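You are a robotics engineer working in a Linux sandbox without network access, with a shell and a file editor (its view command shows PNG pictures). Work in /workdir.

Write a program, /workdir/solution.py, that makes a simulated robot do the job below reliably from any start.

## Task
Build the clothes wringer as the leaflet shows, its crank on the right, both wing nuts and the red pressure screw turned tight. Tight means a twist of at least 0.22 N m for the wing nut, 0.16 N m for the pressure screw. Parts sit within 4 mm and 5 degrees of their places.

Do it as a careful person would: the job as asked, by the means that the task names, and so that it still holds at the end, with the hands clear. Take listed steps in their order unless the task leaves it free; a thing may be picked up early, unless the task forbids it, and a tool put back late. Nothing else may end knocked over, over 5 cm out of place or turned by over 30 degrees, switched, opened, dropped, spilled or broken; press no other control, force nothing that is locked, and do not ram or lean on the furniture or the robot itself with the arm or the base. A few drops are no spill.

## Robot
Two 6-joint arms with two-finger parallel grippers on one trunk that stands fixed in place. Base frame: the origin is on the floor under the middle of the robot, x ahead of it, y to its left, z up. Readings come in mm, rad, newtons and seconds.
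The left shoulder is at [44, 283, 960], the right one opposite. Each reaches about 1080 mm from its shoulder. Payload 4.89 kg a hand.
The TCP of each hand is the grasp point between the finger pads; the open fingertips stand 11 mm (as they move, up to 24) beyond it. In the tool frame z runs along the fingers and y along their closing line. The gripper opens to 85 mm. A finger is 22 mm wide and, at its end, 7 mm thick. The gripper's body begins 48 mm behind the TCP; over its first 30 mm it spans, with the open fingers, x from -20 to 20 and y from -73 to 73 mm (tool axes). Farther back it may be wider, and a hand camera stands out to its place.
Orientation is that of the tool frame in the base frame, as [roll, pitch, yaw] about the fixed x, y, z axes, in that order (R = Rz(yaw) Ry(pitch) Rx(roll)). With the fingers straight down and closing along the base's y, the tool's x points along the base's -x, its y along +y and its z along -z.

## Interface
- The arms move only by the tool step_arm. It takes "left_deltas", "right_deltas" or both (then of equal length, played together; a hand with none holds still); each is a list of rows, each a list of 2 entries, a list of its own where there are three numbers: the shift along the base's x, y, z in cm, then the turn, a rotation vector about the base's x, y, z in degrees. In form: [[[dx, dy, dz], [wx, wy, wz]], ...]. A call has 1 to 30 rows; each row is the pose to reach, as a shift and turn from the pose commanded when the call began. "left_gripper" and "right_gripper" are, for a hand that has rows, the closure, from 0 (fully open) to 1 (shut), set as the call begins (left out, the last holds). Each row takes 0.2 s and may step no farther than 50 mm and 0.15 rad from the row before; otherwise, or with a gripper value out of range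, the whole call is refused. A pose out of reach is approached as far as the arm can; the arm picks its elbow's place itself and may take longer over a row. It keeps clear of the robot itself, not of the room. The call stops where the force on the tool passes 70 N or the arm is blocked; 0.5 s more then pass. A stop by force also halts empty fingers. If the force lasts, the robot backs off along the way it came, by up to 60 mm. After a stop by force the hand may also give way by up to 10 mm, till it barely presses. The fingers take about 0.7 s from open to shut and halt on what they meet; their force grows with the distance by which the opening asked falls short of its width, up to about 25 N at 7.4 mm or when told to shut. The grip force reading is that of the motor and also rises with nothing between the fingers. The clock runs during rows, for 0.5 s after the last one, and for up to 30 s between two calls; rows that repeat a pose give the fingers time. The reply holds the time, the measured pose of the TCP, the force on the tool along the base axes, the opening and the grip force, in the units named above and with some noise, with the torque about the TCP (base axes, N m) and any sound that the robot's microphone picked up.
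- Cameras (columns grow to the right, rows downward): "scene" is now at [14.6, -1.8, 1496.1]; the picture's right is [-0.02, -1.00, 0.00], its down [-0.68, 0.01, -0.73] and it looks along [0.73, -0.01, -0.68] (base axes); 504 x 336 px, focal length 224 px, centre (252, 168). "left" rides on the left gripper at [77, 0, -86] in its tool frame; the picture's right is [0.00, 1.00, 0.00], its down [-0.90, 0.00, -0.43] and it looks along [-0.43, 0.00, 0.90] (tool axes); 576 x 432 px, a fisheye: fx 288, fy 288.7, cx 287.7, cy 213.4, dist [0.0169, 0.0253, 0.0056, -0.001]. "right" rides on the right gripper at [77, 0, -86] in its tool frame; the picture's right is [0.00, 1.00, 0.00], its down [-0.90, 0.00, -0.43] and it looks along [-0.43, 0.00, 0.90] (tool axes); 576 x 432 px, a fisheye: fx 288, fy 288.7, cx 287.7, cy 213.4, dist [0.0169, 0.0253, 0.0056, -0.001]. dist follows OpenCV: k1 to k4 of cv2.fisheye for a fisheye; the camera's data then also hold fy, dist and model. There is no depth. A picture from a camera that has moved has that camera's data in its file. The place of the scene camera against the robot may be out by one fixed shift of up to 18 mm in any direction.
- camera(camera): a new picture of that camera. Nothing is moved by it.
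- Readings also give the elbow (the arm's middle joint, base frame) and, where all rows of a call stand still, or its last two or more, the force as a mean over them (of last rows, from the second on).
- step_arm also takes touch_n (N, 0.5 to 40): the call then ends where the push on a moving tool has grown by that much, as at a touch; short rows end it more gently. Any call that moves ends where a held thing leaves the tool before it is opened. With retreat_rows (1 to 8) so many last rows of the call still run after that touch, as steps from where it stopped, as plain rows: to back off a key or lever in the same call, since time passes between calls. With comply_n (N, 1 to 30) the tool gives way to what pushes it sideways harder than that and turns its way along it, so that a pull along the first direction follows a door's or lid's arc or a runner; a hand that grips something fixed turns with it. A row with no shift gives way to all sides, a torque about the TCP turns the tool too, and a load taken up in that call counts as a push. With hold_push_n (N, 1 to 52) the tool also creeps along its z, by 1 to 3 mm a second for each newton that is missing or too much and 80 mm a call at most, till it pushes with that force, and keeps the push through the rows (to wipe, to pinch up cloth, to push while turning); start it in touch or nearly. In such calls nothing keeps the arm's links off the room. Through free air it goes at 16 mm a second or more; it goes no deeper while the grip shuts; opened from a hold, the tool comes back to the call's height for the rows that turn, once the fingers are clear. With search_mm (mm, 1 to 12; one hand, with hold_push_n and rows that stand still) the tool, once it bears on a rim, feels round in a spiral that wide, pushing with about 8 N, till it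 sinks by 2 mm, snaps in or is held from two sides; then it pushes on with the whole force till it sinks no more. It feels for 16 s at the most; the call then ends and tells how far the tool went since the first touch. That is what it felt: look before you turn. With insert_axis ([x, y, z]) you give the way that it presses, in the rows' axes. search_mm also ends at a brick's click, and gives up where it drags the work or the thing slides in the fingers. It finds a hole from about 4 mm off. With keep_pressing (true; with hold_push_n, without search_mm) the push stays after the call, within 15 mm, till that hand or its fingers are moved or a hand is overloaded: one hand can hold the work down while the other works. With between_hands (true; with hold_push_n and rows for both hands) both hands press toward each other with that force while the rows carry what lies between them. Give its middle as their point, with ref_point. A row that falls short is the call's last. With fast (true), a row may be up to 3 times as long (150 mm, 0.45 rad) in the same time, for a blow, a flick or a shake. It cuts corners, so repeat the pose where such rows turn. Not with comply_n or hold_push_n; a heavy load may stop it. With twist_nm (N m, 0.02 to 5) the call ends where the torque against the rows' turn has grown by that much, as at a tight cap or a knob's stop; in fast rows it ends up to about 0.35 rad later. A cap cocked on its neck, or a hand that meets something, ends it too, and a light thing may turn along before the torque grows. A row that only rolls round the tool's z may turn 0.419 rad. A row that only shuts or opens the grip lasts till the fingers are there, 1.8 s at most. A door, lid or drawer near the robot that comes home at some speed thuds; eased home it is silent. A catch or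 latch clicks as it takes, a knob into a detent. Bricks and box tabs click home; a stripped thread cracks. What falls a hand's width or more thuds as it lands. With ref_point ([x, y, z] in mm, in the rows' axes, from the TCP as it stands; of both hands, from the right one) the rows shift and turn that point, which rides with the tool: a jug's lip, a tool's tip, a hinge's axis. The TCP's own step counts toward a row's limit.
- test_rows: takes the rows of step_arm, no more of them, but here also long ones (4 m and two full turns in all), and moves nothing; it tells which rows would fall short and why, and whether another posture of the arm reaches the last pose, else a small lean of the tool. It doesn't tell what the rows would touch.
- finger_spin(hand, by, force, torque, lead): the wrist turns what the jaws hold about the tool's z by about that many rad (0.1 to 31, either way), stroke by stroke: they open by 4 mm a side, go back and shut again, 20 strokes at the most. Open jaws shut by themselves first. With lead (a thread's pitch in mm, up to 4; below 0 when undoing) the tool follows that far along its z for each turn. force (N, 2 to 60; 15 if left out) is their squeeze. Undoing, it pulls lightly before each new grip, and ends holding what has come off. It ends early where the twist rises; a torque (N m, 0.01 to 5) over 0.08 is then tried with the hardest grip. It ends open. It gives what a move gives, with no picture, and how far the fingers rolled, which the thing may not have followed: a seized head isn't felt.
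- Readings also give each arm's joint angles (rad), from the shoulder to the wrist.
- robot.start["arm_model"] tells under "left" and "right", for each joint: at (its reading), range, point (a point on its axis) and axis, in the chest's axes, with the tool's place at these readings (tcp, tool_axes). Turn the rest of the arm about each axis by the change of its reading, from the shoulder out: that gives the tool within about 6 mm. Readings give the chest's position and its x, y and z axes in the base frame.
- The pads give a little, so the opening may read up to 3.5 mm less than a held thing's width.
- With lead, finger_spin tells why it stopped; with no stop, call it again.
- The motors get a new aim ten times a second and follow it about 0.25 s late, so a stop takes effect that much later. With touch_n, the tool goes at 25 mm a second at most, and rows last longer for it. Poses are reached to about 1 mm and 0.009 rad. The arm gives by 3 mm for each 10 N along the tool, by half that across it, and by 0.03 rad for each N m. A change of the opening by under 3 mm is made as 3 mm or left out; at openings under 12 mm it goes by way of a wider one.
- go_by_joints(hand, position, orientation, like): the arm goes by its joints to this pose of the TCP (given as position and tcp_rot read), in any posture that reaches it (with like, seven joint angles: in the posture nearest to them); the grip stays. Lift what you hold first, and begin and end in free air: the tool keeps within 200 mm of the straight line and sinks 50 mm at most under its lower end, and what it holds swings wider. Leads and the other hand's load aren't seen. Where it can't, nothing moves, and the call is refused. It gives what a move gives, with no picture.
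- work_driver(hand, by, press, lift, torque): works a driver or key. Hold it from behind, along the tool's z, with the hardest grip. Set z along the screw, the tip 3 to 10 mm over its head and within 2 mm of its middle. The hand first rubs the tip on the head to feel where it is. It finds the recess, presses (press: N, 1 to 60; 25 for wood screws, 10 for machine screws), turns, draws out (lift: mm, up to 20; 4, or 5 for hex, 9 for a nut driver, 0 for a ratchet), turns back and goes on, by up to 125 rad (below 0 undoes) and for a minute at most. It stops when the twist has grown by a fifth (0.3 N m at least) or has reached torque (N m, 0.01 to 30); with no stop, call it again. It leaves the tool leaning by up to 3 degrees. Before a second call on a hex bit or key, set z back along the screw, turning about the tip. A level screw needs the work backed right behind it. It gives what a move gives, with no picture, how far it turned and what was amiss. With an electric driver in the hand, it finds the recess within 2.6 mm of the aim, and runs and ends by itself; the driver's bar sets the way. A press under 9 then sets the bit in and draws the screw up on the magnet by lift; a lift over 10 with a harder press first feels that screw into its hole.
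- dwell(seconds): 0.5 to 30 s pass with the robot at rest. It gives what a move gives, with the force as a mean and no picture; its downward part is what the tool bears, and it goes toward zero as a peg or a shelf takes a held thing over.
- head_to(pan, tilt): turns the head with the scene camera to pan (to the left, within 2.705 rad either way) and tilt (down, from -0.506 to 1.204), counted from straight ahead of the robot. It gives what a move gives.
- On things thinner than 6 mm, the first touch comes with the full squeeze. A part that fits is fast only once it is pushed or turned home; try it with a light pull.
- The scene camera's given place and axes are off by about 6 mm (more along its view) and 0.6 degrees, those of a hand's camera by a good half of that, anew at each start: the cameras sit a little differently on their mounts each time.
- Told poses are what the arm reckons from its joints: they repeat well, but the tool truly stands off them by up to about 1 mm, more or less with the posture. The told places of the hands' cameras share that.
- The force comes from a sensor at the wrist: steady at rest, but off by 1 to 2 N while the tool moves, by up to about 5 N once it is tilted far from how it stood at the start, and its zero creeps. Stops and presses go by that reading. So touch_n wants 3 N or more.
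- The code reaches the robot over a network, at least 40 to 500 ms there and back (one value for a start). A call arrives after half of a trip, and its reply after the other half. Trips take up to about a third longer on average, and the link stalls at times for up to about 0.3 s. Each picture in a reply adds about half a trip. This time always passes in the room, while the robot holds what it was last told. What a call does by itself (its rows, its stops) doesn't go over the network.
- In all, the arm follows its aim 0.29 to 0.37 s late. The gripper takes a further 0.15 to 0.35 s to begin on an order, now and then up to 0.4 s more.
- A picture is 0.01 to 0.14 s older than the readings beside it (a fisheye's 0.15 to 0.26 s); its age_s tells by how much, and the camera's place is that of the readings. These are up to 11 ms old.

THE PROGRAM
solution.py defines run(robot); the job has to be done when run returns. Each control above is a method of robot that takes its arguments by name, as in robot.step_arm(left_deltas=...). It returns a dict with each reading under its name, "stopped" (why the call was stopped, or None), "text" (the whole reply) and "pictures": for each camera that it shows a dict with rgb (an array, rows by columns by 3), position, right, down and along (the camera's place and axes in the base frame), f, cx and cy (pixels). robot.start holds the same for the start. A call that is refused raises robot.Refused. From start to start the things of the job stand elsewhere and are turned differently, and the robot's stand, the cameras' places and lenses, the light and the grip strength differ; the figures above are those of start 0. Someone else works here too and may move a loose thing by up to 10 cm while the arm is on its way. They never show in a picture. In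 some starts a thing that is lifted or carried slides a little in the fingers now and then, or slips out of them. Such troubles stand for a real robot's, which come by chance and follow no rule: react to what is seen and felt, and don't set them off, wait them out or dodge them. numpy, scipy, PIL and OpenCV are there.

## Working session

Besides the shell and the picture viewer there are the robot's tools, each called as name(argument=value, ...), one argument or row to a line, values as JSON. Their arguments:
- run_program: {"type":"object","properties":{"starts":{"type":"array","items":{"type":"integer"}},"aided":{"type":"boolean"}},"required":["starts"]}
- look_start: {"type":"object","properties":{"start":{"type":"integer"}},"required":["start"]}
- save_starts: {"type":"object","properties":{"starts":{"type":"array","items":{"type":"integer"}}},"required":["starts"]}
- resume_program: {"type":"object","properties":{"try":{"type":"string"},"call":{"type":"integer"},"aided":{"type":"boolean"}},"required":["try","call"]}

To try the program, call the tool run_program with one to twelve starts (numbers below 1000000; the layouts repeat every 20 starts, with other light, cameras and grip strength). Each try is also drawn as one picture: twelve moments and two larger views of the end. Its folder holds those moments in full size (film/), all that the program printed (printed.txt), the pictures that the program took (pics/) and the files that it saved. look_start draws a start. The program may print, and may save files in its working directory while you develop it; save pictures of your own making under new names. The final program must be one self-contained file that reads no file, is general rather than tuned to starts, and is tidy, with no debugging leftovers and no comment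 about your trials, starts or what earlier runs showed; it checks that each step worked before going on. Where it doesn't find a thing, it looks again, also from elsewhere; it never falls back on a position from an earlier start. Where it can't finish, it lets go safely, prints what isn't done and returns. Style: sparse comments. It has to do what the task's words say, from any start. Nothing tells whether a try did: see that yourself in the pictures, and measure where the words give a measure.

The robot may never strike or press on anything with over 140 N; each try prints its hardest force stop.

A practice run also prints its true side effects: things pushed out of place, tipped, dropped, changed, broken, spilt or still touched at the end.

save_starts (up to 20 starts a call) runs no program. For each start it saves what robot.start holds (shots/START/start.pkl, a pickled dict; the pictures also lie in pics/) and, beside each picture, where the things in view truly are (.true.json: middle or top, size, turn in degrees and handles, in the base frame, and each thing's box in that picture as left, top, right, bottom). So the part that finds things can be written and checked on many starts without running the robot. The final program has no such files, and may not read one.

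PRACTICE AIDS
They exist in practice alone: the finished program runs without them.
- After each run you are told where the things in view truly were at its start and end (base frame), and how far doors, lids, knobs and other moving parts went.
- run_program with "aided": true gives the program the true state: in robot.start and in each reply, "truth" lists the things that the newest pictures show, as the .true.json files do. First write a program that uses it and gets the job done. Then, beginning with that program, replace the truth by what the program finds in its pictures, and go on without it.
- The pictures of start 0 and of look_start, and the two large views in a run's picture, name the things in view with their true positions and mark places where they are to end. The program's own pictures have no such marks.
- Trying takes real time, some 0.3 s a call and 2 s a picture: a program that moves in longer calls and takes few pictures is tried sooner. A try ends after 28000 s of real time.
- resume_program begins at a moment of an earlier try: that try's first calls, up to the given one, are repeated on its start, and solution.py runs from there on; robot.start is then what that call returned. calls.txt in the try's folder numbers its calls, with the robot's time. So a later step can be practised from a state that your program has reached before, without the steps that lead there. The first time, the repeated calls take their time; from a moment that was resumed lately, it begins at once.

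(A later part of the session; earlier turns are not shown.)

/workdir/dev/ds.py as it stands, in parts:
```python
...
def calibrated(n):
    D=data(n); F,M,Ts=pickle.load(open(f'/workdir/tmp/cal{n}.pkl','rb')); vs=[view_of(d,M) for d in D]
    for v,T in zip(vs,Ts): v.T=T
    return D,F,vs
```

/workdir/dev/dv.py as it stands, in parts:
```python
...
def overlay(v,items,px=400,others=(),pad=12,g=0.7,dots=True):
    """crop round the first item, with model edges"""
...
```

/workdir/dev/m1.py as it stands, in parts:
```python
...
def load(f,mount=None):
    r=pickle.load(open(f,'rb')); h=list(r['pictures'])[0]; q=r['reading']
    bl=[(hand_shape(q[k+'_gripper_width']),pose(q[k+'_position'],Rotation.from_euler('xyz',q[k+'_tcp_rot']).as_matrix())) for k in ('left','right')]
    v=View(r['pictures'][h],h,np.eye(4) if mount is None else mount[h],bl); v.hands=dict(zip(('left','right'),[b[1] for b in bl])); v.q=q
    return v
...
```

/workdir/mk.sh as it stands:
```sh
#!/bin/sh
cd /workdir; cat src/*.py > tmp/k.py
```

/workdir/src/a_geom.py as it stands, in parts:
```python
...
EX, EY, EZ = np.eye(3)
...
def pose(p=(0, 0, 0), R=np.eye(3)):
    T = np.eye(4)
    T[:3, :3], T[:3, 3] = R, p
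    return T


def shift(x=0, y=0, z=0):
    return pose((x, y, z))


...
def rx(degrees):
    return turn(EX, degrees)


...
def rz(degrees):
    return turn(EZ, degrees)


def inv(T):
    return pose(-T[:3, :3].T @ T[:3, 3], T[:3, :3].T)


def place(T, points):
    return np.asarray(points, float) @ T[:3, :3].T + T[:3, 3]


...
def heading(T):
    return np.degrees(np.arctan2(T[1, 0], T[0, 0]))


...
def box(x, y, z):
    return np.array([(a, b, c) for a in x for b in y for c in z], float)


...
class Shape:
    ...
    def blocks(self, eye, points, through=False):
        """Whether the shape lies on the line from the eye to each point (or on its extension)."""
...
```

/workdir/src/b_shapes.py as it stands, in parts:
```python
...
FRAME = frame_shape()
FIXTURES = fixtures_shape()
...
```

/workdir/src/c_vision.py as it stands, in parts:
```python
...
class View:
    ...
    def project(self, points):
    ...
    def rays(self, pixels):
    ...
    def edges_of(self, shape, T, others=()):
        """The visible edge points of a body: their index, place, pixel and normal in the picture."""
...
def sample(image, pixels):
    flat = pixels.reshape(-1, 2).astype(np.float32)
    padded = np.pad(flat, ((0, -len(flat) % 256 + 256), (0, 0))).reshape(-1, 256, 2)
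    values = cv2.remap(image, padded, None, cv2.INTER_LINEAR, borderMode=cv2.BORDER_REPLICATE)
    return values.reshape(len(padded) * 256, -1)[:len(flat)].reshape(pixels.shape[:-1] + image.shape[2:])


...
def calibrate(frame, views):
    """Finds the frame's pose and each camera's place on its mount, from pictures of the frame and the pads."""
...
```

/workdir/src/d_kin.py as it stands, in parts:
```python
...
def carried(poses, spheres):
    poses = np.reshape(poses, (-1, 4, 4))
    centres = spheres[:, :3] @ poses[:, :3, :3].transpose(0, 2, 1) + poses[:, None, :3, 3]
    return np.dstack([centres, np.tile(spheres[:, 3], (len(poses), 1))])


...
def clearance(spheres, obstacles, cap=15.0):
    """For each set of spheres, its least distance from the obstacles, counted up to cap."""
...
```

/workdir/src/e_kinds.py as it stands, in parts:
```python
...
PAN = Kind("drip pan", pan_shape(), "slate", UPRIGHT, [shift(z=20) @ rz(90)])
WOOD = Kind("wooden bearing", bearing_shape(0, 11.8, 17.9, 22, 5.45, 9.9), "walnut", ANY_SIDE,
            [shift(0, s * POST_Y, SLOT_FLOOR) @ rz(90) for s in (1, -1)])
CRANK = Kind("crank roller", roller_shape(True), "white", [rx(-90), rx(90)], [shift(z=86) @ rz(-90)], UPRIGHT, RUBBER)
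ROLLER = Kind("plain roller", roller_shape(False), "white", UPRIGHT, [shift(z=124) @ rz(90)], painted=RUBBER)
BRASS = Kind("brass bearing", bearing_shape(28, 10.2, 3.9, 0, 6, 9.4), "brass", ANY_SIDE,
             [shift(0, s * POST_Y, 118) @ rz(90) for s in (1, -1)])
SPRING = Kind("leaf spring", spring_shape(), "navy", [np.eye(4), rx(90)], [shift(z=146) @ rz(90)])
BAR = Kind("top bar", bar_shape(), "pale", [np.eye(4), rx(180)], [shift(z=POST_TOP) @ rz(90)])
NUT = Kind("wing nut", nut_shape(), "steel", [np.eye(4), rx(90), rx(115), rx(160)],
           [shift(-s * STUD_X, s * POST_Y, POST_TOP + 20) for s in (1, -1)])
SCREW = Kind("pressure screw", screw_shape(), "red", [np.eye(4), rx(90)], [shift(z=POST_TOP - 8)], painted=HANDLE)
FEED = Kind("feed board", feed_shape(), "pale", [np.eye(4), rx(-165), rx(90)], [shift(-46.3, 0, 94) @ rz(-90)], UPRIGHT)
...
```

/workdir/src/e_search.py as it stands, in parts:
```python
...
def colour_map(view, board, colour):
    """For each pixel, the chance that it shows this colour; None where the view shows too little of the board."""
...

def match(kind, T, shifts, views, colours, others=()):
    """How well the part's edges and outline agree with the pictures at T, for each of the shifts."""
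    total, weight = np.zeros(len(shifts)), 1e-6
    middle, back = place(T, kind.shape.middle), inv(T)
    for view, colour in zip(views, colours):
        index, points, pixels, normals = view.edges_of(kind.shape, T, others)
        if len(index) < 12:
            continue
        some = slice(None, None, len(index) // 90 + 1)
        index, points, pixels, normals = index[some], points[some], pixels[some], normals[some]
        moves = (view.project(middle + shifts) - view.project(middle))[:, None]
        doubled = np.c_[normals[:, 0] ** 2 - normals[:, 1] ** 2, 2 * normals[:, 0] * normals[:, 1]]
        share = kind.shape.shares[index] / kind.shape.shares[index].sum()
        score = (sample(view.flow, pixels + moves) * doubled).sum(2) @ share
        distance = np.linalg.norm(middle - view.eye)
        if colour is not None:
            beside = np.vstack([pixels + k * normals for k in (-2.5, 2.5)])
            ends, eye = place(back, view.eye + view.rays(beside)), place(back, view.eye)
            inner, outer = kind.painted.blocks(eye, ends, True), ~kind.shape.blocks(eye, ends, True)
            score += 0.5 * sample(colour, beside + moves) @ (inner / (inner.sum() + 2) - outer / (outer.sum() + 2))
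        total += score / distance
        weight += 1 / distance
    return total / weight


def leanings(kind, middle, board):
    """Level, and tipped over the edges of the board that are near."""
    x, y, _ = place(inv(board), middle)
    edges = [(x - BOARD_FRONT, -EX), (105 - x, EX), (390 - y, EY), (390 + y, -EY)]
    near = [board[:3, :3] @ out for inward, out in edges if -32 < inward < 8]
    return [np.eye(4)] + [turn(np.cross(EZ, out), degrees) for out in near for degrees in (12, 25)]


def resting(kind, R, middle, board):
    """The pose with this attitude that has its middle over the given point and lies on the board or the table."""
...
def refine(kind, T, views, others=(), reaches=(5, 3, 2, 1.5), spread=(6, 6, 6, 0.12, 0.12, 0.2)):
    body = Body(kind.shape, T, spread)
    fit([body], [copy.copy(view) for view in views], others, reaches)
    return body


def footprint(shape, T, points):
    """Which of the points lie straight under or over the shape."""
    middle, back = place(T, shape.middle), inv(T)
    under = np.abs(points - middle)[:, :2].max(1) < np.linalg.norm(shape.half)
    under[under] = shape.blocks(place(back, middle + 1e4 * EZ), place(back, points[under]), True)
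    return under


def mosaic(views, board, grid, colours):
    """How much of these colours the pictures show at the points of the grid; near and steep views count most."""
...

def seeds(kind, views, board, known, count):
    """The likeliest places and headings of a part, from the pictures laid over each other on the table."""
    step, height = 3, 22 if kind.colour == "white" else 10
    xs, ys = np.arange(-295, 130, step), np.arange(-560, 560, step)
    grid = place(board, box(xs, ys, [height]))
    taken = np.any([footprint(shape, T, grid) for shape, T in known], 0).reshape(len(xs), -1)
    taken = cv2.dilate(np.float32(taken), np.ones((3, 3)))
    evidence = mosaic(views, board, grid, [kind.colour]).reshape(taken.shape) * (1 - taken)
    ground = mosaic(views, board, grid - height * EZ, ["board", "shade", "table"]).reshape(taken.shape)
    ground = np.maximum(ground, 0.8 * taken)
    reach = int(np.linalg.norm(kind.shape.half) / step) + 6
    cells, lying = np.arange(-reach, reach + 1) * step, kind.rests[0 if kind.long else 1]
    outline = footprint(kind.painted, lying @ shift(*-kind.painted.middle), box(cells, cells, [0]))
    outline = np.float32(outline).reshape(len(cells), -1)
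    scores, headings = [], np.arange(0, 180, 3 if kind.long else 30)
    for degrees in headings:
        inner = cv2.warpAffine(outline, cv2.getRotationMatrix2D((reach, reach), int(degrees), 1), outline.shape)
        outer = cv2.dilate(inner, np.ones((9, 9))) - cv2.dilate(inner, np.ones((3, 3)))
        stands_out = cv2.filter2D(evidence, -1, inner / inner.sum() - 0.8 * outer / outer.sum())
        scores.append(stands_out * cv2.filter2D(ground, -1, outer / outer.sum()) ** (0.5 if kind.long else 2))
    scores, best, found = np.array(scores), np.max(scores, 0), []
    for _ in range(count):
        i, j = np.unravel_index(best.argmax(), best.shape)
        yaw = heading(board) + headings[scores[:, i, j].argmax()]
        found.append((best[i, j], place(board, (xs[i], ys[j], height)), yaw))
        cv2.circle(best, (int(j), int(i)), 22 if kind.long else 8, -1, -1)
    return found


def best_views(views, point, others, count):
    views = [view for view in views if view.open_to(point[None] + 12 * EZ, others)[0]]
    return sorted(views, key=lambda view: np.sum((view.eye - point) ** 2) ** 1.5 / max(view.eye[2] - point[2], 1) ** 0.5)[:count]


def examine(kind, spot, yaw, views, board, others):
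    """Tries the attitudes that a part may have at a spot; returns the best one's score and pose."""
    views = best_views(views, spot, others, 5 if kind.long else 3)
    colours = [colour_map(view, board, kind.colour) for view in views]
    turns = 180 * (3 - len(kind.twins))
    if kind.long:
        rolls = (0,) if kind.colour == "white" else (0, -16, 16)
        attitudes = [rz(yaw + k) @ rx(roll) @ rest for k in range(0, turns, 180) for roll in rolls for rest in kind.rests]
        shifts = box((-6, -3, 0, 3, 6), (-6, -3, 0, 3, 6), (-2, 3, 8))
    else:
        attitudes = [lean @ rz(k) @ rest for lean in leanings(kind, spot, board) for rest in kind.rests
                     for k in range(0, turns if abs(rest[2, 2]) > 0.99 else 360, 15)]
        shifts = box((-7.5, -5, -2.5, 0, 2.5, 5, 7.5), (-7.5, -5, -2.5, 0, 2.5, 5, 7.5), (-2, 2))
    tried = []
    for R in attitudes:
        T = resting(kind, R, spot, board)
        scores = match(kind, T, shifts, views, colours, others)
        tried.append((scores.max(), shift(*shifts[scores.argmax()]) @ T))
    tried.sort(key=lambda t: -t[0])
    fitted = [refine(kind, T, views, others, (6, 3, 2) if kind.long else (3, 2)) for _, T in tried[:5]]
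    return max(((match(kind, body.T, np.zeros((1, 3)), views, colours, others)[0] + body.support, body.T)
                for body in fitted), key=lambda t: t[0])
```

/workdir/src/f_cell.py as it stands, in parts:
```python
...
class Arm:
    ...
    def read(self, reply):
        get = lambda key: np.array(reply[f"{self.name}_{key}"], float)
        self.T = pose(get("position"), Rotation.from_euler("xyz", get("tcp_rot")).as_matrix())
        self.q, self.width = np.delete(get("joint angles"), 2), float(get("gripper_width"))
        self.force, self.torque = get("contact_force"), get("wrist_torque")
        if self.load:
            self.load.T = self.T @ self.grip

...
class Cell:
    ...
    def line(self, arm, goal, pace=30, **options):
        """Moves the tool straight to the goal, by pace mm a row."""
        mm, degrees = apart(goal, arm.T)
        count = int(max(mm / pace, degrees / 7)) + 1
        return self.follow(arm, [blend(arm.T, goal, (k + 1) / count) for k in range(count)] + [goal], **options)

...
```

View /workdir/tmp/a.png

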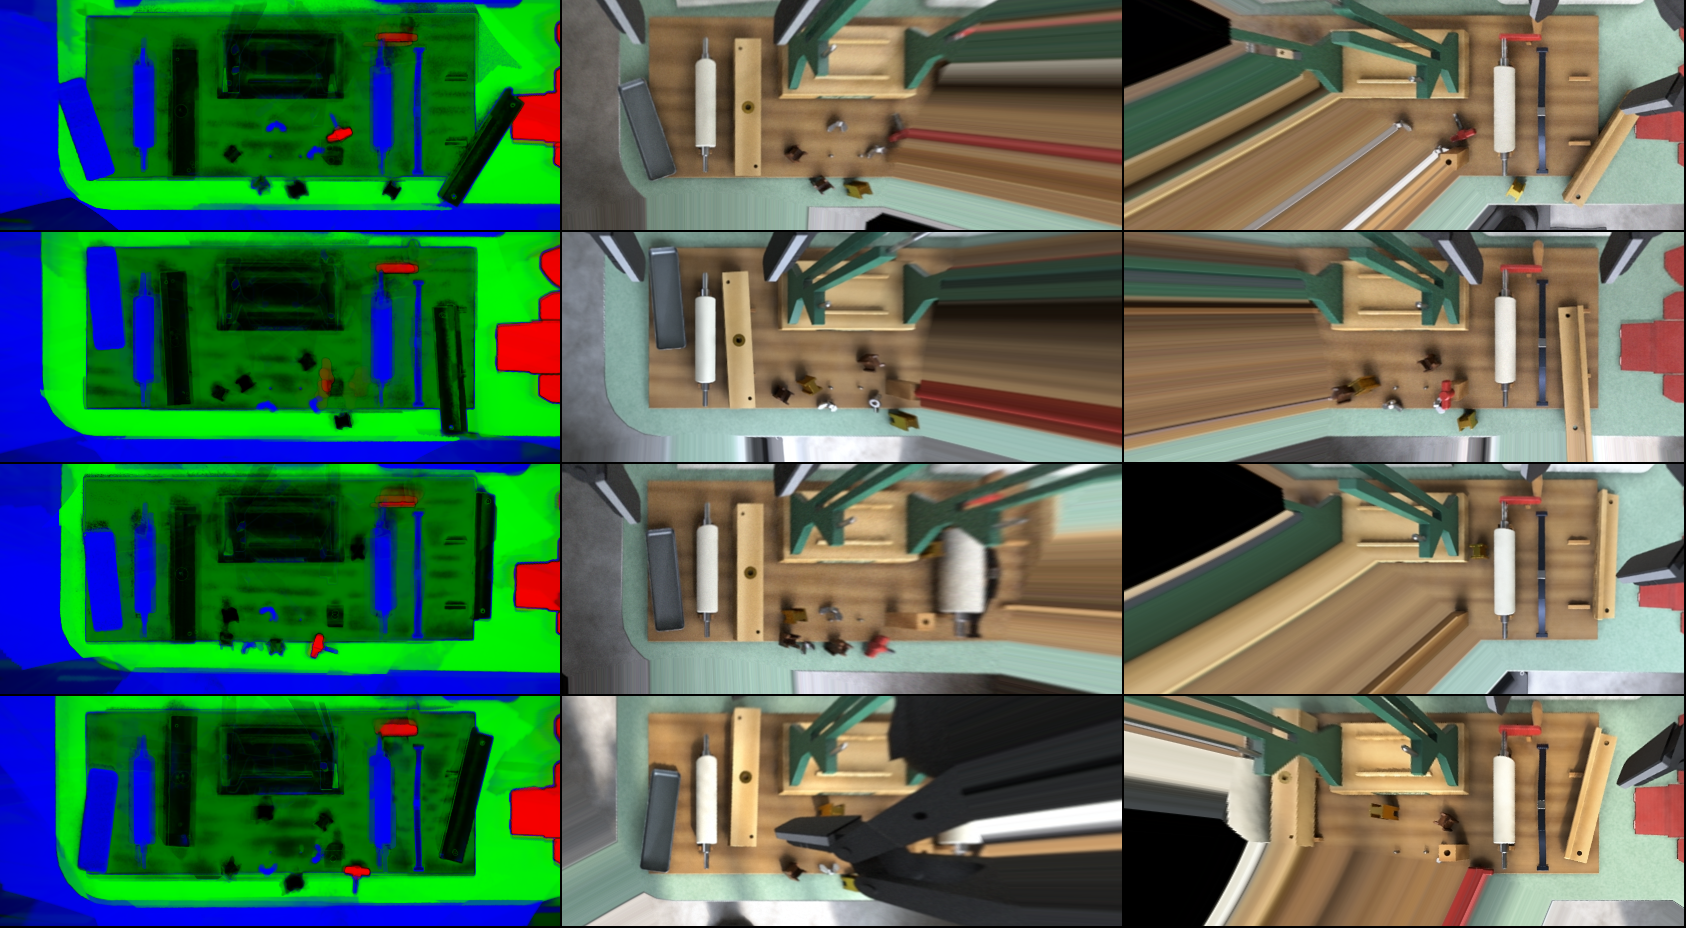

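```bash
cd /workdir && python3 - <<'E'
s=open('src/e_search.py').read()
old=s[s.index('def seeds('):s.index('def best_views')]
new='''def seeds(kind, views, board, known, count):
    """The likeliest places and headings of a part, from the pictures laid over each other on the table."""
    step = 3
    xs, ys = np.arange(-320, 140, step), np.arange(-560, 560, step)
    grid = place(board, box(xs, ys, [0]))
    taken = np.any([footprint(shape, T, grid) for shape, T in known], 0).reshape(len(xs), -1)
    taken = cv2.dilate(np.float32(taken), np.ones((3, 3)))
    ground = mosaic(views, board, grid, ["board", "shade", "table", "pale"]).reshape(taken.shape)
    ground = np.maximum(ground, 0.8 * taken)
    reach = int(np.linalg.norm(kind.shape.half) / step) + 6
    cells = np.arange(-reach, reach + 1) * step
    mean = lambda image, kernel: cv2.filter2D(image, -1, kernel / kernel.sum(), borderType=cv2.BORDER_REPLICATE)
    scores, labels = [], []
    for rest in kind.rests[:1 if kind.long else 2]:
        lying = rest @ shift(*-kind.painted.middle)
        height = -place(lying, kind.shape.corners)[:, 2].min()
        evidence = mosaic(views, board, grid + height * EZ, [kind.colour]).reshape(taken.shape) * (1 - taken)
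        outline = np.float32(footprint(kind.painted, lying, box(cells, cells, [0]))).reshape(len(cells), -1)
        for degrees in range(0, 180, 3 if kind.long else 30):
            inner = cv2.warpAffine(outline, cv2.getRotationMatrix2D((reach, reach), degrees, 1), outline.shape)
            outer = cv2.dilate(inner, np.ones((9, 9))) - cv2.dilate(inner, np.ones((3, 3)))
            stands_out = mean(evidence, inner) - 0.8 * mean(evidence, outer)
            scores.append(stands_out * np.abs(mean(ground, outer)) ** (0.5 if kind.long else 2))
            labels.append((height, heading(board) + degrees))
    scores, best, found = np.array(scores), np.max(scores, 0), []
    for _ in range(count):
        i, j = np.unravel_index(best.argmax(), best.shape)
        height, yaw = labels[scores[:, i, j].argmax()]
        found.append((best[i, j], place(board, (xs[i], ys[j], height)), yaw))
        claim = (3 * step + outline.sum(0).max() * step * 0.7) / step
        cv2.ellipse(best, ((int(j), int(i)), (2 * claim, 14 if not kind.long else 20), float(heading(board) - yaw + 90)), -1, -1)
    return found


'''
s=s.replace(old,new)
s=s.replace('''        claim = (3 * step + outline.sum(0).max() * step * 0.7) / step
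        cv2.ellipse(best, ((int(j), int(i)), (2 * claim, 14 if not kind.long else 20), float(heading(board) - yaw + 90)), -1, -1)
''','''        claim = (4 * kind.painted.half[0] / step, 20) if kind.long else (16, 16)
        cv2.ellipse(best, ((int(j), int(i)), claim, float(heading(board) - yaw + 90)), -1, -1)
''')
open('src/e_search.py','w').write(s)
E
./mk.sh; cat > tmp/s4.py <<'E'
import sys,time; sys.path[:0]=['/workdir/dev','/workdir/tmp']
from ds import *; from s3 import err,KN
for n in map(int,sys.argv[1:]):
    D,F,vs=calibrated(n); G=pickle.load(open(f'tmp/gt{n}.pkl','rb')); B=F@shift(z=-1.2); known=[(FRAME,F)]; t0=time.time(); line=[]; vs=vs[:12]
    for k in (CRANK,ROLLER,PAN,SPRING,BAR,FEED,SCREW,BRASS,WOOD,NUT):
        S=seeds(k,vs,B,known,len(k.seats)+1+(k in(CRANK,BAR))); R=[(examine(k,p,y,vs,B,known+[(FIXTURES,B)]),s) for s,p,y in S]; R.sort(key=lambda r:-r[0][0]-r[1])
        line.append(k.name[:2]+' '+' '.join('%.2f+%.2f'%(sc,s)+('/%.0f,%.0f'%err(k,T,G) if i<len(k.seats) else '') for i,((sc,T),s) in enumerate(R[:len(k.seats)+1])))
        known+=[(k.shape,r[0][1]) for r in R[:len(k.seats)]]
    print(n,round(time.time()-t0),' | '.join(line),flush=True)
E
export OMP_NUM_THREADS=1 OPENBLAS_NUM_THREADS=1; python3 tmp/s4.py $(seq 0 9) >tmp/oa & python3 tmp/s4.py $(seq 10 19) > tmp/ob; wait; cat tmp/oa tmp/ob | sed 's/\b0\././g'
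```

```text
0 39 cr 1.53+.65/0,0 1.42+.70 | pl 1.63+.70/0,0 .38+.28 | dr 1.18+.69/0,0 .30+.17 | le 1.42+.46/0,0 .24+.10 | to 1.69+.58/0,0 1.19+.47 | fe 1.38+.46/10,1 1.00+.18 | pr 1.13+.38/1,7 .39+.31 | br 1.18+.51/1,1 1.27+.34/1,1 .35+.07 | wo 1.02+.35/0,0 .97+.39/0,1 .23+.18 | wi 1.24+.64/1,1 1.13+.55/0,2 .56+.24
1 40 cr 1.29+.69/536,180 1.26+.58 | pl 1.36+.58/479,0 .46+.24 | dr 1.56+.71/1,1 .36+.20 | le .92+.37/1,0 .19+.07 | to 1.67+.55/0,180 1.13+.41 | fe 1.17+.40/21,180 .79+.19 | pr .79+.39/1,3 .44+.37 | br 1.17+.28/1,1 .86+.41/2,3 .54+.08 | wo .96+.42/0,1 .94+.42/1,3 .00+.20 | wi 1.85+.22/277,64 1.31+.58/0,1 1.20+.64
2 52 cr 1.52+.63/0,1 1.43+.65 | pl 1.62+.65/0,0 .55+.31 | dr 1.65+.62/0,0 .26+.18 | le 1.48+.49/0,0 .33+.12 | to 1.72+.58/0,180 1.13+.61 | fe 1.45+.61/0,1 .40+.18 | pr .70+.46/241,88 .31+.34 | br 1.23+.48/1,1 1.31+.31/2,3 .36+.06 | wo 1.03+.43/1,0 1.01+.23/0,1 .42+.21 | wi 1.18+.47/1,5 1.05+.51/2,3 .70+.24
3 44 cr 1.52+.61/0,0 1.30+.62 | pl 1.59+.62/0,0 .51+.20 | dr 1.29+.64/4,3 .25+.18 | le 1.43+.43/0,0 .35+.10 | to 1.67+.58/0,180 1.07+.58 | fe 1.56+.58/0,1 .61+.18 | pr 1.22+.42/1,4 .19+.24 | br 1.20+.46/1,0 1.23+.33/3,0 .37+.08 | wo 1.09+.36/1,0 1.01+.29/1,179 .36+.21 | wi 1.42+.36/3,3 1.23+.46/2,2 .67+.21
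4 37 cr 1.44+.53/0,0 1.14+.71 | pl 1.50+.71/0,0 .13+.28 | dr 1.37+.65/0,0 .19+.18 | le 1.37+.40/0,0 .25+.10 | to 1.59+.56/0,0 1.06+.58 | fe 1.26+.58/15,0 .20+.19 | pr 1.22+.45/2,2 .44+.41 | br 1.17+.38/1,1 1.02+.32/1,2 .35+.09 | wo .98+.49/0,2 .92+.46/1,1 .41+.15 | wi 1.08+.48/2,3 1.13+.41/2,1 .84+.24
5 36 cr 1.49+.55/0,0 1.43+.57 | pl 1.72+.57/0,0 .34+.25 | dr 1.55+.70/0,0 .29+.19 | le 1.37+.44/0,0 .18+.11 | to 1.26+.66/585,165 1.34+.52 | fe 1.17+.50/589,179 .15+.22 | pr 1.31+.41/1,4 .31+.40 | br 1.29+.36/1,2 1.20+.42/1,2 .46+.07 | wo 1.09+.47/1,1 .82+.48/1,179 .28+.18 | wi 1.13+.61/2,8 1.09+.61/4,18 .32+.32
6 33 cr 1.52+.61/0,1 1.38+.66 | pl 1.71+.66/0,0 .41+.25 | dr 1.23+.73/0,0 .24+.19 | le 1.41+.45/1,0 .26+.10 | to 1.52+.55/0,180 1.12+.54 | fe 1.43+.54/0,0 .94+.17 | pr 1.07+.43/3,1 .32+.30 | br 1.29+.36/1,1 1.09+.45/2,2 .00+.05 | wo .96+.46/2,2 .85+.46/1,180 .36+.20 | wi 1.25+.44/2,6 .99+.44/1,3 1.10+.25
7 38 cr 1.53+.72/2,1 1.26+.69 | pl 1.63+.69/0,0 .53+.29 | dr 1.27+.65/3,8 .36+.18 | le 1.37+.48/1,0 .36+.12 | to 1.62+.58/1,179 1.33+.55 | fe 1.47+.54/0,1 .45+.20 | pr 1.14+.34/1,10 .59+.40 | br 1.31+.31/2,0 1.07+.49/2,1 .59+.07 | wo .87+.45/2,170 .82+.26/2,0 .00+.14 | wi 1.20+.38/2,6 .84+.50/1,6 .60+.28
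8 37 cr 1.56+.65/1,0 1.28+.63 | pl 1.62+.63/0,0 .28+.26 | dr 1.30+.64/0,0 .17+.18 | le 1.30+.47/0,0 .28+.09 | to 1.49+.52/1,179 1.02+.64 | fe 1.37+.63/0,1 .32+.16 | pr 1.12+.37/1,2 .48+.43 | br 1.27+.39/1,1 1.20+.37/2,3 .31+.04 | wo .78+.48/2,1 .79+.41/2,1 .60+.20 | wi 1.10+.60/1,2 .97+.52/2,3 .38+.25
9 37 cr 1.55+.62/1,1 1.27+.60 | pl 1.60+.60/0,0 .59+.32 | dr 1.46+.60/0,0 .26+.18 | le 1.38+.43/0,0 .35+.09 | to 1.56+.57/0,179 1.44+.53 | fe 1.52+.53/0,1 .41+.16 | pr 1.11+.41/1,3 .28+.41 | br 1.23+.42/3,0 1.17+.46/1,1 .37+.05 | wo .93+.46/1,180 .87+.35/2,2 .36+.19 | wi 1.09+.42/2,7 1.04+.45/1,1 .49+.25
10 37 cr 1.55+.60/0,2 1.36+.63 | pl 1.71+.63/0,0 .58+.26 | dr 1.39+.64/0,0 .17+.18 | le 1.50+.49/0,0 .32+.10 | to 1.66+.56/0,180 1.29+.46 | fe 1.52+.47/1,0 .73+.21 | pr 1.11+.41/1,2 .44+.41 | br 1.13+.46/1,0 1.19+.40/2,1 .34+.07 | wo .87+.51/2,3 .84+.51/2,179 .27+.19 | wi 1.28+.27/1,2 1.03+.48/2,3 .98+.23
11 42 cr 1.48+.57/0,0 1.19+.53 | pl 1.52+.53/0,0 .29+.20 | dr 1.35+.43/0,0 .18+.13 | le 1.42+.48/1,0 .42+.10 | to 1.43+.48/1,180 1.12+.68 | fe 1.41+.68/0,1 .34+.20 | pr .59+.42/280,86 .44+.44 | br 1.28+.35/1,1 1.22+.31/0,2 .37+.09 | wo 1.00+.42/2,1 .87+.41/0,1 .00+.22 | wi 1.10+.52/1,1 1.04+.46/1,3 .49+.27
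12 52 cr 1.47+.61/1,0 1.35+.70 | pl 1.70+.70/0,0 .65+.27 | dr 1.57+.64/1,1 .18+.19 | le 1.37+.42/0,0 .39+.10 | to 1.65+.56/0,0 1.00+.62 | fe 1.36+.62/0,1 .35+.23 | pr 1.05+.29/2,1 .44+.25 | br 1.26+.36/1,0 1.12+.33/1,3 .33+.07 | wo .99+.35/1,2 1.01+.23/1,1 .00+.19 | wi 1.37+.45/3,6 1.10+.64/1,3 .61+.22
13 37 cr 1.45+.59/1,0 1.20+.59 | pl 1.54+.59/0,0 .35+.30 | dr 1.18+.60/1,1 .22+.17 | le 1.29+.39/0,0 .27+.09 | to 1.58+.55/0,179 1.01+.55 | fe 1.31+.54/1,1 .41+.23 | pr 1.03+.35/1,2 .26+.35 | br 1.06+.43/2,3 1.01+.40/1,2 .00+.04 | wo .90+.44/1,177 .86+.45/1,1 .44+.20 | wi 1.92+.24/285,106 1.11+.60/1,3 1.01+.50
14 36 cr 1.45+.58/1,2 1.17+.56 | pl 1.44+.56/0,0 .16+.29 | dr 1.26+.58/5,12 .49+.17 | le 1.40+.42/0,0 .29+.10 | to 1.55+.54/1,179 1.05+.53 | fe 1.18+.54/0,0 .26+.18 | pr 1.29+.41/1,3 .33+.39 | br 1.04+.38/1,2 1.05+.28/1,1 .00+.07 | wo .92+.31/1,177 .71+.26/5,7 .41+.23 | wi .99+.43/1,7 .75+.29/3,22 .46+.24
15 34 cr 1.56+.65/0,1 1.47+.65 | pl 1.73+.65/0,0 .25+.27 | dr 1.56+.65/0,0 .19+.18 | le 1.41+.47/0,0 .45+.10 | to 1.62+.58/0,0 1.09+.61 | fe 1.33+.62/0,0 .49+.24 | pr 1.04+.38/2,1 .29+.39 | br 1.34+.37/4,0 1.25+.38/3,1 .57+.04 | wo .98+.38/1,1 .58+.24/345,88 .36+.20 | wi .97+.47/1,9 .94+.43/1,2 .50+.19
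16 36 cr 1.51+.53/1,1 1.14+.49 | pl 1.49+.49/0,0 .22+.23 | dr 1.54+.48/0,0 .79+.21 | le 1.49+.46/0,0 .24+.10 | to 1.51+.46/0,0 1.30+.46 | fe 1.56+.47/0,1 .26+.25 | pr 1.35+.43/1,5 .46+.28 | br 1.40+.39/2,1 1.23+.31/1,1 .41+.07 | wo 1.02+.45/1,2 1.03+.31/1,1 .38+.27 | wi 1.24+.45/0,2 .93+.34/1,9 1.03+.21
17 38 cr 1.60+.63/0,0 1.28+.59 | pl 1.60+.59/1,0 .44+.27 | dr 1.52+.60/3,2 .44+.18 | le 1.32+.44/1,0 .32+.08 | to 1.67+.53/1,180 1.25+.49 | fe 1.42+.48/1,0 .62+.17 | pr 1.25+.38/1,4 .53+.44 | br 1.26+.34/2,1 1.16+.40/2,1 .49+.08 | wo .91+.31/1,179 .95+.26/1,2 .34+.20 | wi 1.11+.41/2,3 .98+.47/2,6 .94+.26
18 39 cr 1.49+.65/1,0 1.31+.65 | pl 1.57+.65/0,0 .22+.24 | dr 1.43+.68/0,1 .25+.19 | le 1.35+.41/0,0 .35+.10 | to 1.59+.56/0,180 1.04+.53 | fe 1.34+.54/0,0 .41+.18 | pr 1.23+.38/2,2 .35+.26 | br 1.31+.41/2,1 1.31+.36/1,1 .45+.05 | wo .95+.48/1,2 .84+.21/1,3 .41+.23 | wi 1.19+.40/0,6 1.07+.44/1,7 1.06+.19
19 38 cr 1.64+.54/1,2 1.20+.70 | pl 1.57+.70/1,0 .68+.27 | dr 1.51+.54/1,0 .38+.17 | le 1.42+.47/0,0 .40+.10 | to 1.54+.53/1,180 1.40+.41 | fe 1.40+.42/0,0 .47+.19 | pr .45+.40/430,69 .50+.33 | br 1.26+.31/3,1 1.21+.29/2,1 .41+.06 | wo .91+.35/2,179 .82+.28/2,2 .58+.25 | wi 1.16+.50/1,3 1.12+.45/2,4 .54+.24
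```

```bash
cd /workdir && python3 - <<'E'
s=open('src/e_search.py').read()
old=s[s.index('def match('):s.index('def leanings')]
new='''def match(kind, T, views, board, others, shifts=np.zeros((1, 3))):
    """How well the part's edges and outline agree with the pictures at T, for each of the shifts."""
    total, weight, back = np.zeros(len(shifts)), 1e-6, inv(T)
    for view in views:
        index, points, pixels, normals = view.edges_of(kind.shape, T, others)
        trust = len(index) / (len(index) + 12)
        some = slice(None, None, len(index) // 90 + 1)
        index, points, pixels, normals = index[some], points[some], pixels[some], normals[some]
        if len(index) < 8:
            continue
        moved = view.project(points + shifts[:, None])
        doubled = np.c_[normals[:, 0] ** 2 - normals[:, 1] ** 2, 2 * normals[:, 0] * normals[:, 1]]
        score = (sample(view.flow, moved) * doubled).sum(2) @ kind.shape.shares[index] / kind.shape.shares[index].sum()
        colour = kind.colour and colour_map(view, board, kind.colour)
        if colour is not None:
            aside = np.vstack([-2.5 * normals, 2.5 * normals])
            ends, eye = place(back, view.eye + view.rays(np.tile(pixels, (2, 1)) + aside)), place(back, view.eye)
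            inner, outer = kind.painted.blocks(eye, ends, True), ~kind.shape.blocks(eye, ends, True)
            contrast = inner / (inner.sum() + 2) - outer / (outer.sum() + 2)
            score += 0.5 * sample(colour, np.tile(moved, (1, 2, 1)) + aside) @ contrast
        nearness = trust / np.linalg.norm(points.mean(0) - view.eye)
        total, weight = total + nearness * trust * score, weight + nearness
    return total / weight


'''
s=s.replace(old,new)
old=s[s.index('def examine('):]
new='''def polish(kind, T, views, board, others):
    """Fits a part that lies near T; returns how well it then agrees with the pictures, and its pose."""
    body = refine(kind, T, views, others, (6, 3, 2) if kind.long else (3, 2))
    if kind.long:
        shifts = np.outer(np.arange(-24, 25, 1.5), body.T[:3, 0])
        best = shifts[match(kind, body.T, views, board, others, shifts).argmax()]
        body = refine(kind, shift(*best) @ body.T, views, others, (3, 2))
    solid = [(shape, at) for shape, at in others if shape is not FIXTURES]
    buried = clearance(carried(body.T, kind.shape.spheres * (1, 1, 1, 0)), solid, 0)[0] < -4
    return match(kind, body.T, views, board, others)[0] + body.support * body.count / (body.count + 30) - buried, body.T


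def examine(kind, spot, yaw, views, board, others):
    """Tries the attitudes that a part may have at a spot; returns the best one's score and pose."""
    views, turns = best_views(views, spot, others, 5 if kind.long else 3), 180 * (3 - len(kind.twins))
    attitudes = []
    for k, rest in enumerate(kind.rests):
        odd = 0.06 * (k > 0)
        if kind.long:
            attitudes += [(odd + abs(roll) / 400, rz(yaw + half) @ rx(roll) @ rest) for half in range(0, turns, 180)
                          for roll in ((0,) if kind.colour == "white" else (0, -16, 16))]
        else:
            attitudes += [(odd, lean @ rz(degrees) @ rest) for lean in leanings(kind, spot, board)
                          for degrees in range(0, turns if abs(rest[2, 2]) > 0.99 else 360, 15)]
    across = np.linspace(-7.5, 7.5, 7)
    shifts, tried = box(across, across, (-2, 3, 8) if kind.long else (-2, 2)), []
    for odd, R in attitudes:
        T = resting(kind, R, spot, board)
        scores = match(kind, T, views, board, others, shifts)
        tried.append((scores.max() - odd, odd, shift(*shifts[scores.argmax()]) @ T))
    tried.sort(key=lambda t: -t[0])
    fitted = [(odd, *polish(kind, T, views, board, others)) for _, odd, T in tried[:3 if kind.long else 6]]
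    return max(fitted, key=lambda f: f[1] - 2 * f[0])[1:]


def identify(kinds, views, board, known):
    """Finds parts of one colour anywhere on the table; returns a score and a pose for each."""
    spots = seeds(kinds[0], views, board, known, len(kinds) + (1 if kinds[0].long else 4))
    spots = [s for k, s in enumerate(spots) if k < len(kinds) or s[0] > 0.5 * spots[len(kinds) - 1][0]]
    others = known + [(FIXTURES, board)]
    found = {kind: [examine(kind, spot, yaw, views, board, others) for _, spot, yaw in spots] for kind in set(kinds)}

    def merit(order):
        middles = [place(found[kind][k][1], kind.painted.middle) for kind, k in zip(kinds, order)]
        twice = len(middles) > 1 and np.linalg.norm(middles[0] - middles[1]) < 15
        return sum(found[kind][k][0] + spots[k][0] for kind, k in zip(kinds, order)) - twice

    return [found[kind][k] for kind, k in zip(kinds, max(itertools.permutations(range(len(spots)), len(kinds)), key=merit))]
'''
s=s.replace(old,new)
open('src/e_search.py','w').write(s)
s=open('src/e_kinds.py').read()
s=s.replace('[np.eye(4), rx(90), rx(115), rx(160)]','[rx(115), np.eye(4), rx(90), rx(160)]').replace('"red", [np.eye(4), rx(90)]','"red", [rx(90), np.eye(4)]')
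open('src/e_kinds.py','w').write(s)
E
./mk.sh; cat > tmp/s4.py <<'E'
import sys,time; sys.path[:0]=['/workdir/dev','/workdir/tmp']
from ds import *; from s3 import err,KN
for n in map(int,sys.argv[1:]):
    D,F,vs=calibrated(n); G=pickle.load(open(f'tmp/gt{n}.pkl','rb')); B=F@shift(z=-1.2); known=[(FRAME,F)]; t0=time.time(); line=[]; l2=[]; out=[]
    for ks in ((CRANK,ROLLER),(PAN,),(SPRING,),(BAR,FEED),(SCREW,),(BRASS,BRASS),(WOOD,WOOD),(NUT,NUT)):
        R=identify(ks,vs[:12],B,known)
        for k,(sc,T) in zip(ks,R):
            e=err(k,T,G); line.append(k.name[:2]+' %.2f'%sc+('/%.0f,%.0f'%e if e[0]>4 or e[1]>8 else ''))
            if not k.long:
                c=place(T,k.painted.middle); ws=[v for v in vs[12:] if v.d['tag'][1]==k.name and np.linalg.norm(np.subtract(v.d['tag'][2],c))<30]
                if ws and n not in (0,1,3,5,8,11):
                    sc,T=examine(k,c,0,ws,B,known+[(FIXTURES,B)]); e=err(k,T,G); l2.append(k.name[:2]+' %.2f'%sc+('/%.0f,%.0f'%e if e[0]>1.5 or e[1]>5 else ''))
            out.append((k.name,T))
        known+=[(k.shape,r[1]) for k,r in zip(ks,R)]
    pickle.dump(out,open(f'tmp/found{n}.pkl','wb'))
    print(n,round(time.time()-t0),' '.join(line),'||',' '.join(l2),flush=True)
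E
export OMP_NUM_THREADS=1 OPENBLAS_NUM_THREADS=1; python3 tmp/s4.py $(seq 0 9) >tmp/oa & python3 tmp/s4.py $(seq 10 19) > tmp/ob; wait; cat tmp/oa tmp/ob | sed 's/\b0\././g'
```

```text
0 33 cr 1.45 pl 1.54 dr 1.12 le 1.37 to 1.63 fe 1.44 pr 1.07 br 1.11 br 1.22 wo .93 wo .98 wi 1.16 wi 1.05 || 
1 32 cr 1.19 pl 1.56 dr 1.40 le .94 to 1.56 fe 1.14/21,180 pr .75 br .80 br 1.13 wo .90/0,178 wo .93 wi 1.12 wi 1.21 || 
2 52 cr 1.46 pl 1.55 dr 1.55 le 1.44 to 1.64 fe 1.41 pr 1.19 br 1.16 br 1.24 wo .99 wo .98 wi .94 wi 1.08 || pr 1.15 br 1.37 br 1.30 wo 1.03 wo .93 wi 1.25 wi 1.03
3 40 cr 1.44 pl 1.51 dr 1.16 le 1.38 to 1.61 fe 1.49 pr 1.15 br 1.15 br 1.16 wo 1.05 wo .98/1,179 wi 1.15 wi 1.32 || 
4 51 cr 1.35 pl 1.44 dr 1.28 le 1.33 to 1.53 fe 1.36 pr 1.15 br 1.11 br .98 wo .95 wo .88 wi .96/1,10 wi 1.03 || pr 1.11/2,3 br 1.22 br 1.13 wo 1.09 wo .93 wi .82/1,24 wi 1.01
5 34 cr 1.44 pl 1.53 dr 1.45 le 1.32 to 1.28 fe 1.41 pr 1.24 br 1.15 br 1.24 wo .77 wo 1.05 wi 1.04 wi 1.02 || 
6 48 cr 1.47 pl 1.62 dr 1.17 le 1.37 to 1.45 fe 1.39 pr 1.01 br 1.02 br 1.23 wo .82/1,180 wo .93 wi .93 wi 1.17 || pr .82/3,8 br 1.21 br 1.34 wo .94/1,180 wo .94 wi 1.08 wi 1.06
7 42 cr 1.46 pl 1.50 dr 1.15 le 1.33 to 1.56 fe 1.42 pr 1.06/1,10 br 1.01 br 1.25 wo .80 wo .78 wi .76/2,11 wi 1.09 || pr .86/2,8 br 1.21 br 1.23 wo .83 wo 1.01 wi 1.11 wi 1.28
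8 27 cr 1.45 pl 1.51 dr 1.22 le 1.26 to 1.42 fe 1.32 pr 1.06 br 1.22 br 1.15 wo .75 wo .75 wi 1.00 wi .90 || 
9 56 cr 1.44 pl 1.51 dr 1.34 le 1.34 to 1.44 fe 1.46 pr 1.03 br 1.12 br 1.18 wo .85 wo .84 wi .96 wi 1.00 || pr 1.12 br 1.24 br 1.25 wo 1.06 wo .99 wi 1.00 wi 1.00
10 52 cr 1.48 pl 1.59 dr 1.29 le 1.46 to 1.60 fe 1.48 pr 1.04 br 1.08 br 1.13 wo .83 wo .80 wi 1.19 wi 1.47/177,126 || pr .98 br 1.23 br 1.14 wo .92 wo .83 wi 1.01
11 37 cr 1.41 pl 1.47 dr 1.27 le 1.39 to 1.36 fe 1.37 pr 1.22 br 1.22 br 1.17 wo .96 wo .83 wi 1.01 wi .91 || 
12 55 cr 1.41 pl 1.61 dr 1.40 le 1.33 to 1.58 fe 1.37 pr 1.00 br 1.22 br 1.06 wo .96 wo .98 wi 1.03 wi 1.26 || pr .90/7,7 br 1.33 br 1.23 wo 1.01 wo 1.04 wi 1.28 wi 1.21
13 45 cr 1.36 pl 1.46 dr 1.12 le 1.24 to 1.46 fe 1.27 pr .98 br 1.02 br .97 wo .83 wo .82 wi 1.04 wi .94 || pr .99 br 1.03 br 1.15 wo .98 wo .87 wi 1.13 wi 1.03
14 66 cr 1.39 pl 1.33 dr 1.18/5,12 le 1.36 to 1.40 fe 1.14 pr 1.22 br .99 br 1.03 wo .89 wo .69/5,7 wi .92 wi .70/3,22 || pr 1.24 br 1.18 br 1.18 wo .96 wo 1.12 wi .82/2,8 wi .50/3,31
15 47 cr 1.50 pl 1.63 dr 1.45 le 1.36 to 1.57 fe 1.28 pr .98 br 1.18 br 1.26/4,0 wo .94 wo .69 wi .91/1,9 wi .87 || pr .83 br 1.11 br 1.23 wo 1.08 wo 1.05 wi 1.02 wi .94
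16 44 cr 1.44 pl 1.42 dr 1.44 le 1.44 to 1.46 fe 1.52 pr 1.27 br 1.32 br 1.16 wo .99 wo .99 wi 1.16 wi .86/3,22 || pr 1.15 br 1.18 br 1.26 wo 1.19 wo 1.19 wi 1.22 wi .98
17 45 cr 1.47 pl 1.52 dr 1.42 le 1.28 to 1.55 fe 1.38 pr 1.19 br 1.09 br 1.22 wo .87 wo .90 wi .92 wi 1.04 || pr .77/4,7 br 1.31 br 1.27 wo .96 wo 1.00/2,1 wi 1.06 wi .96
18 52 cr 1.43 pl 1.51 dr 1.35 le 1.31 to 1.50 fe 1.29 pr 1.15 br 1.25 br 1.26 wo .91 wo .81 wi .98 wi 1.12 || pr .83/3,5 br 1.26 br 1.19 wo .95 wo .69/3,12 wi 1.06 wi 1.15
19 51 cr 1.51 pl 1.54 dr 1.38 le 1.38 to 1.47 fe 1.36 pr 1.04 br 1.19 br 1.16 wo .86 wo .79/1,178 wi 1.08 wi 1.03 || pr 1.14 br 1.18 br 1.20 wo .92 wo .95/0,180 wi 1.19 wi 1.08
```

```bash
cd /workdir
cat > tmp/q.py <<'E'
import sys; sys.path[:0]=['/workdir/dev','/workdir/tmp']
from ds import *; import tool,dv; from s3 import KN
ims=[]
for n,name,pick in ((10,'wing nut',1),(6,'wooden bearing',0),(19,'wooden bearing',1),(1,'feed board',0),(14,'wing nut',1)):
    D,F,vs=calibrated(n); R=pickle.load(open(f'tmp/found{n}.pkl','rb')); T=[r[1] for r in R if r[0]==name][pick]; k=KN[name]
    c=place(T,k.shape.middle); print(n,place(inv(F),c),T[2,2]); oth=[(FRAME,F)]
    ws=best_views(vs if n!=10 and n!=1 else vs[:12],c,oth,3)
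    for v in ws: ims+=[dv.overlay(v,[(k.shape,T)],290,oth,dots=d) for d in (True,False)]
cv2.imwrite('tmp/a.png',tool.grid(ims,6))
E
python3 tmp/q.py
```

```text
10 [-103.23 -189.53    2.82] -0.36320018767637147
6 [-142.02   31.76    7.76] 0.9995759653336088
19 [-133.77  407.     -1.58] 0.9999126606659203
1 [ -90.55 -359.36    8.6 ] 0.9994729979803446
14 [-237.29   61.63   -1.35] -0.4707600615250176
```

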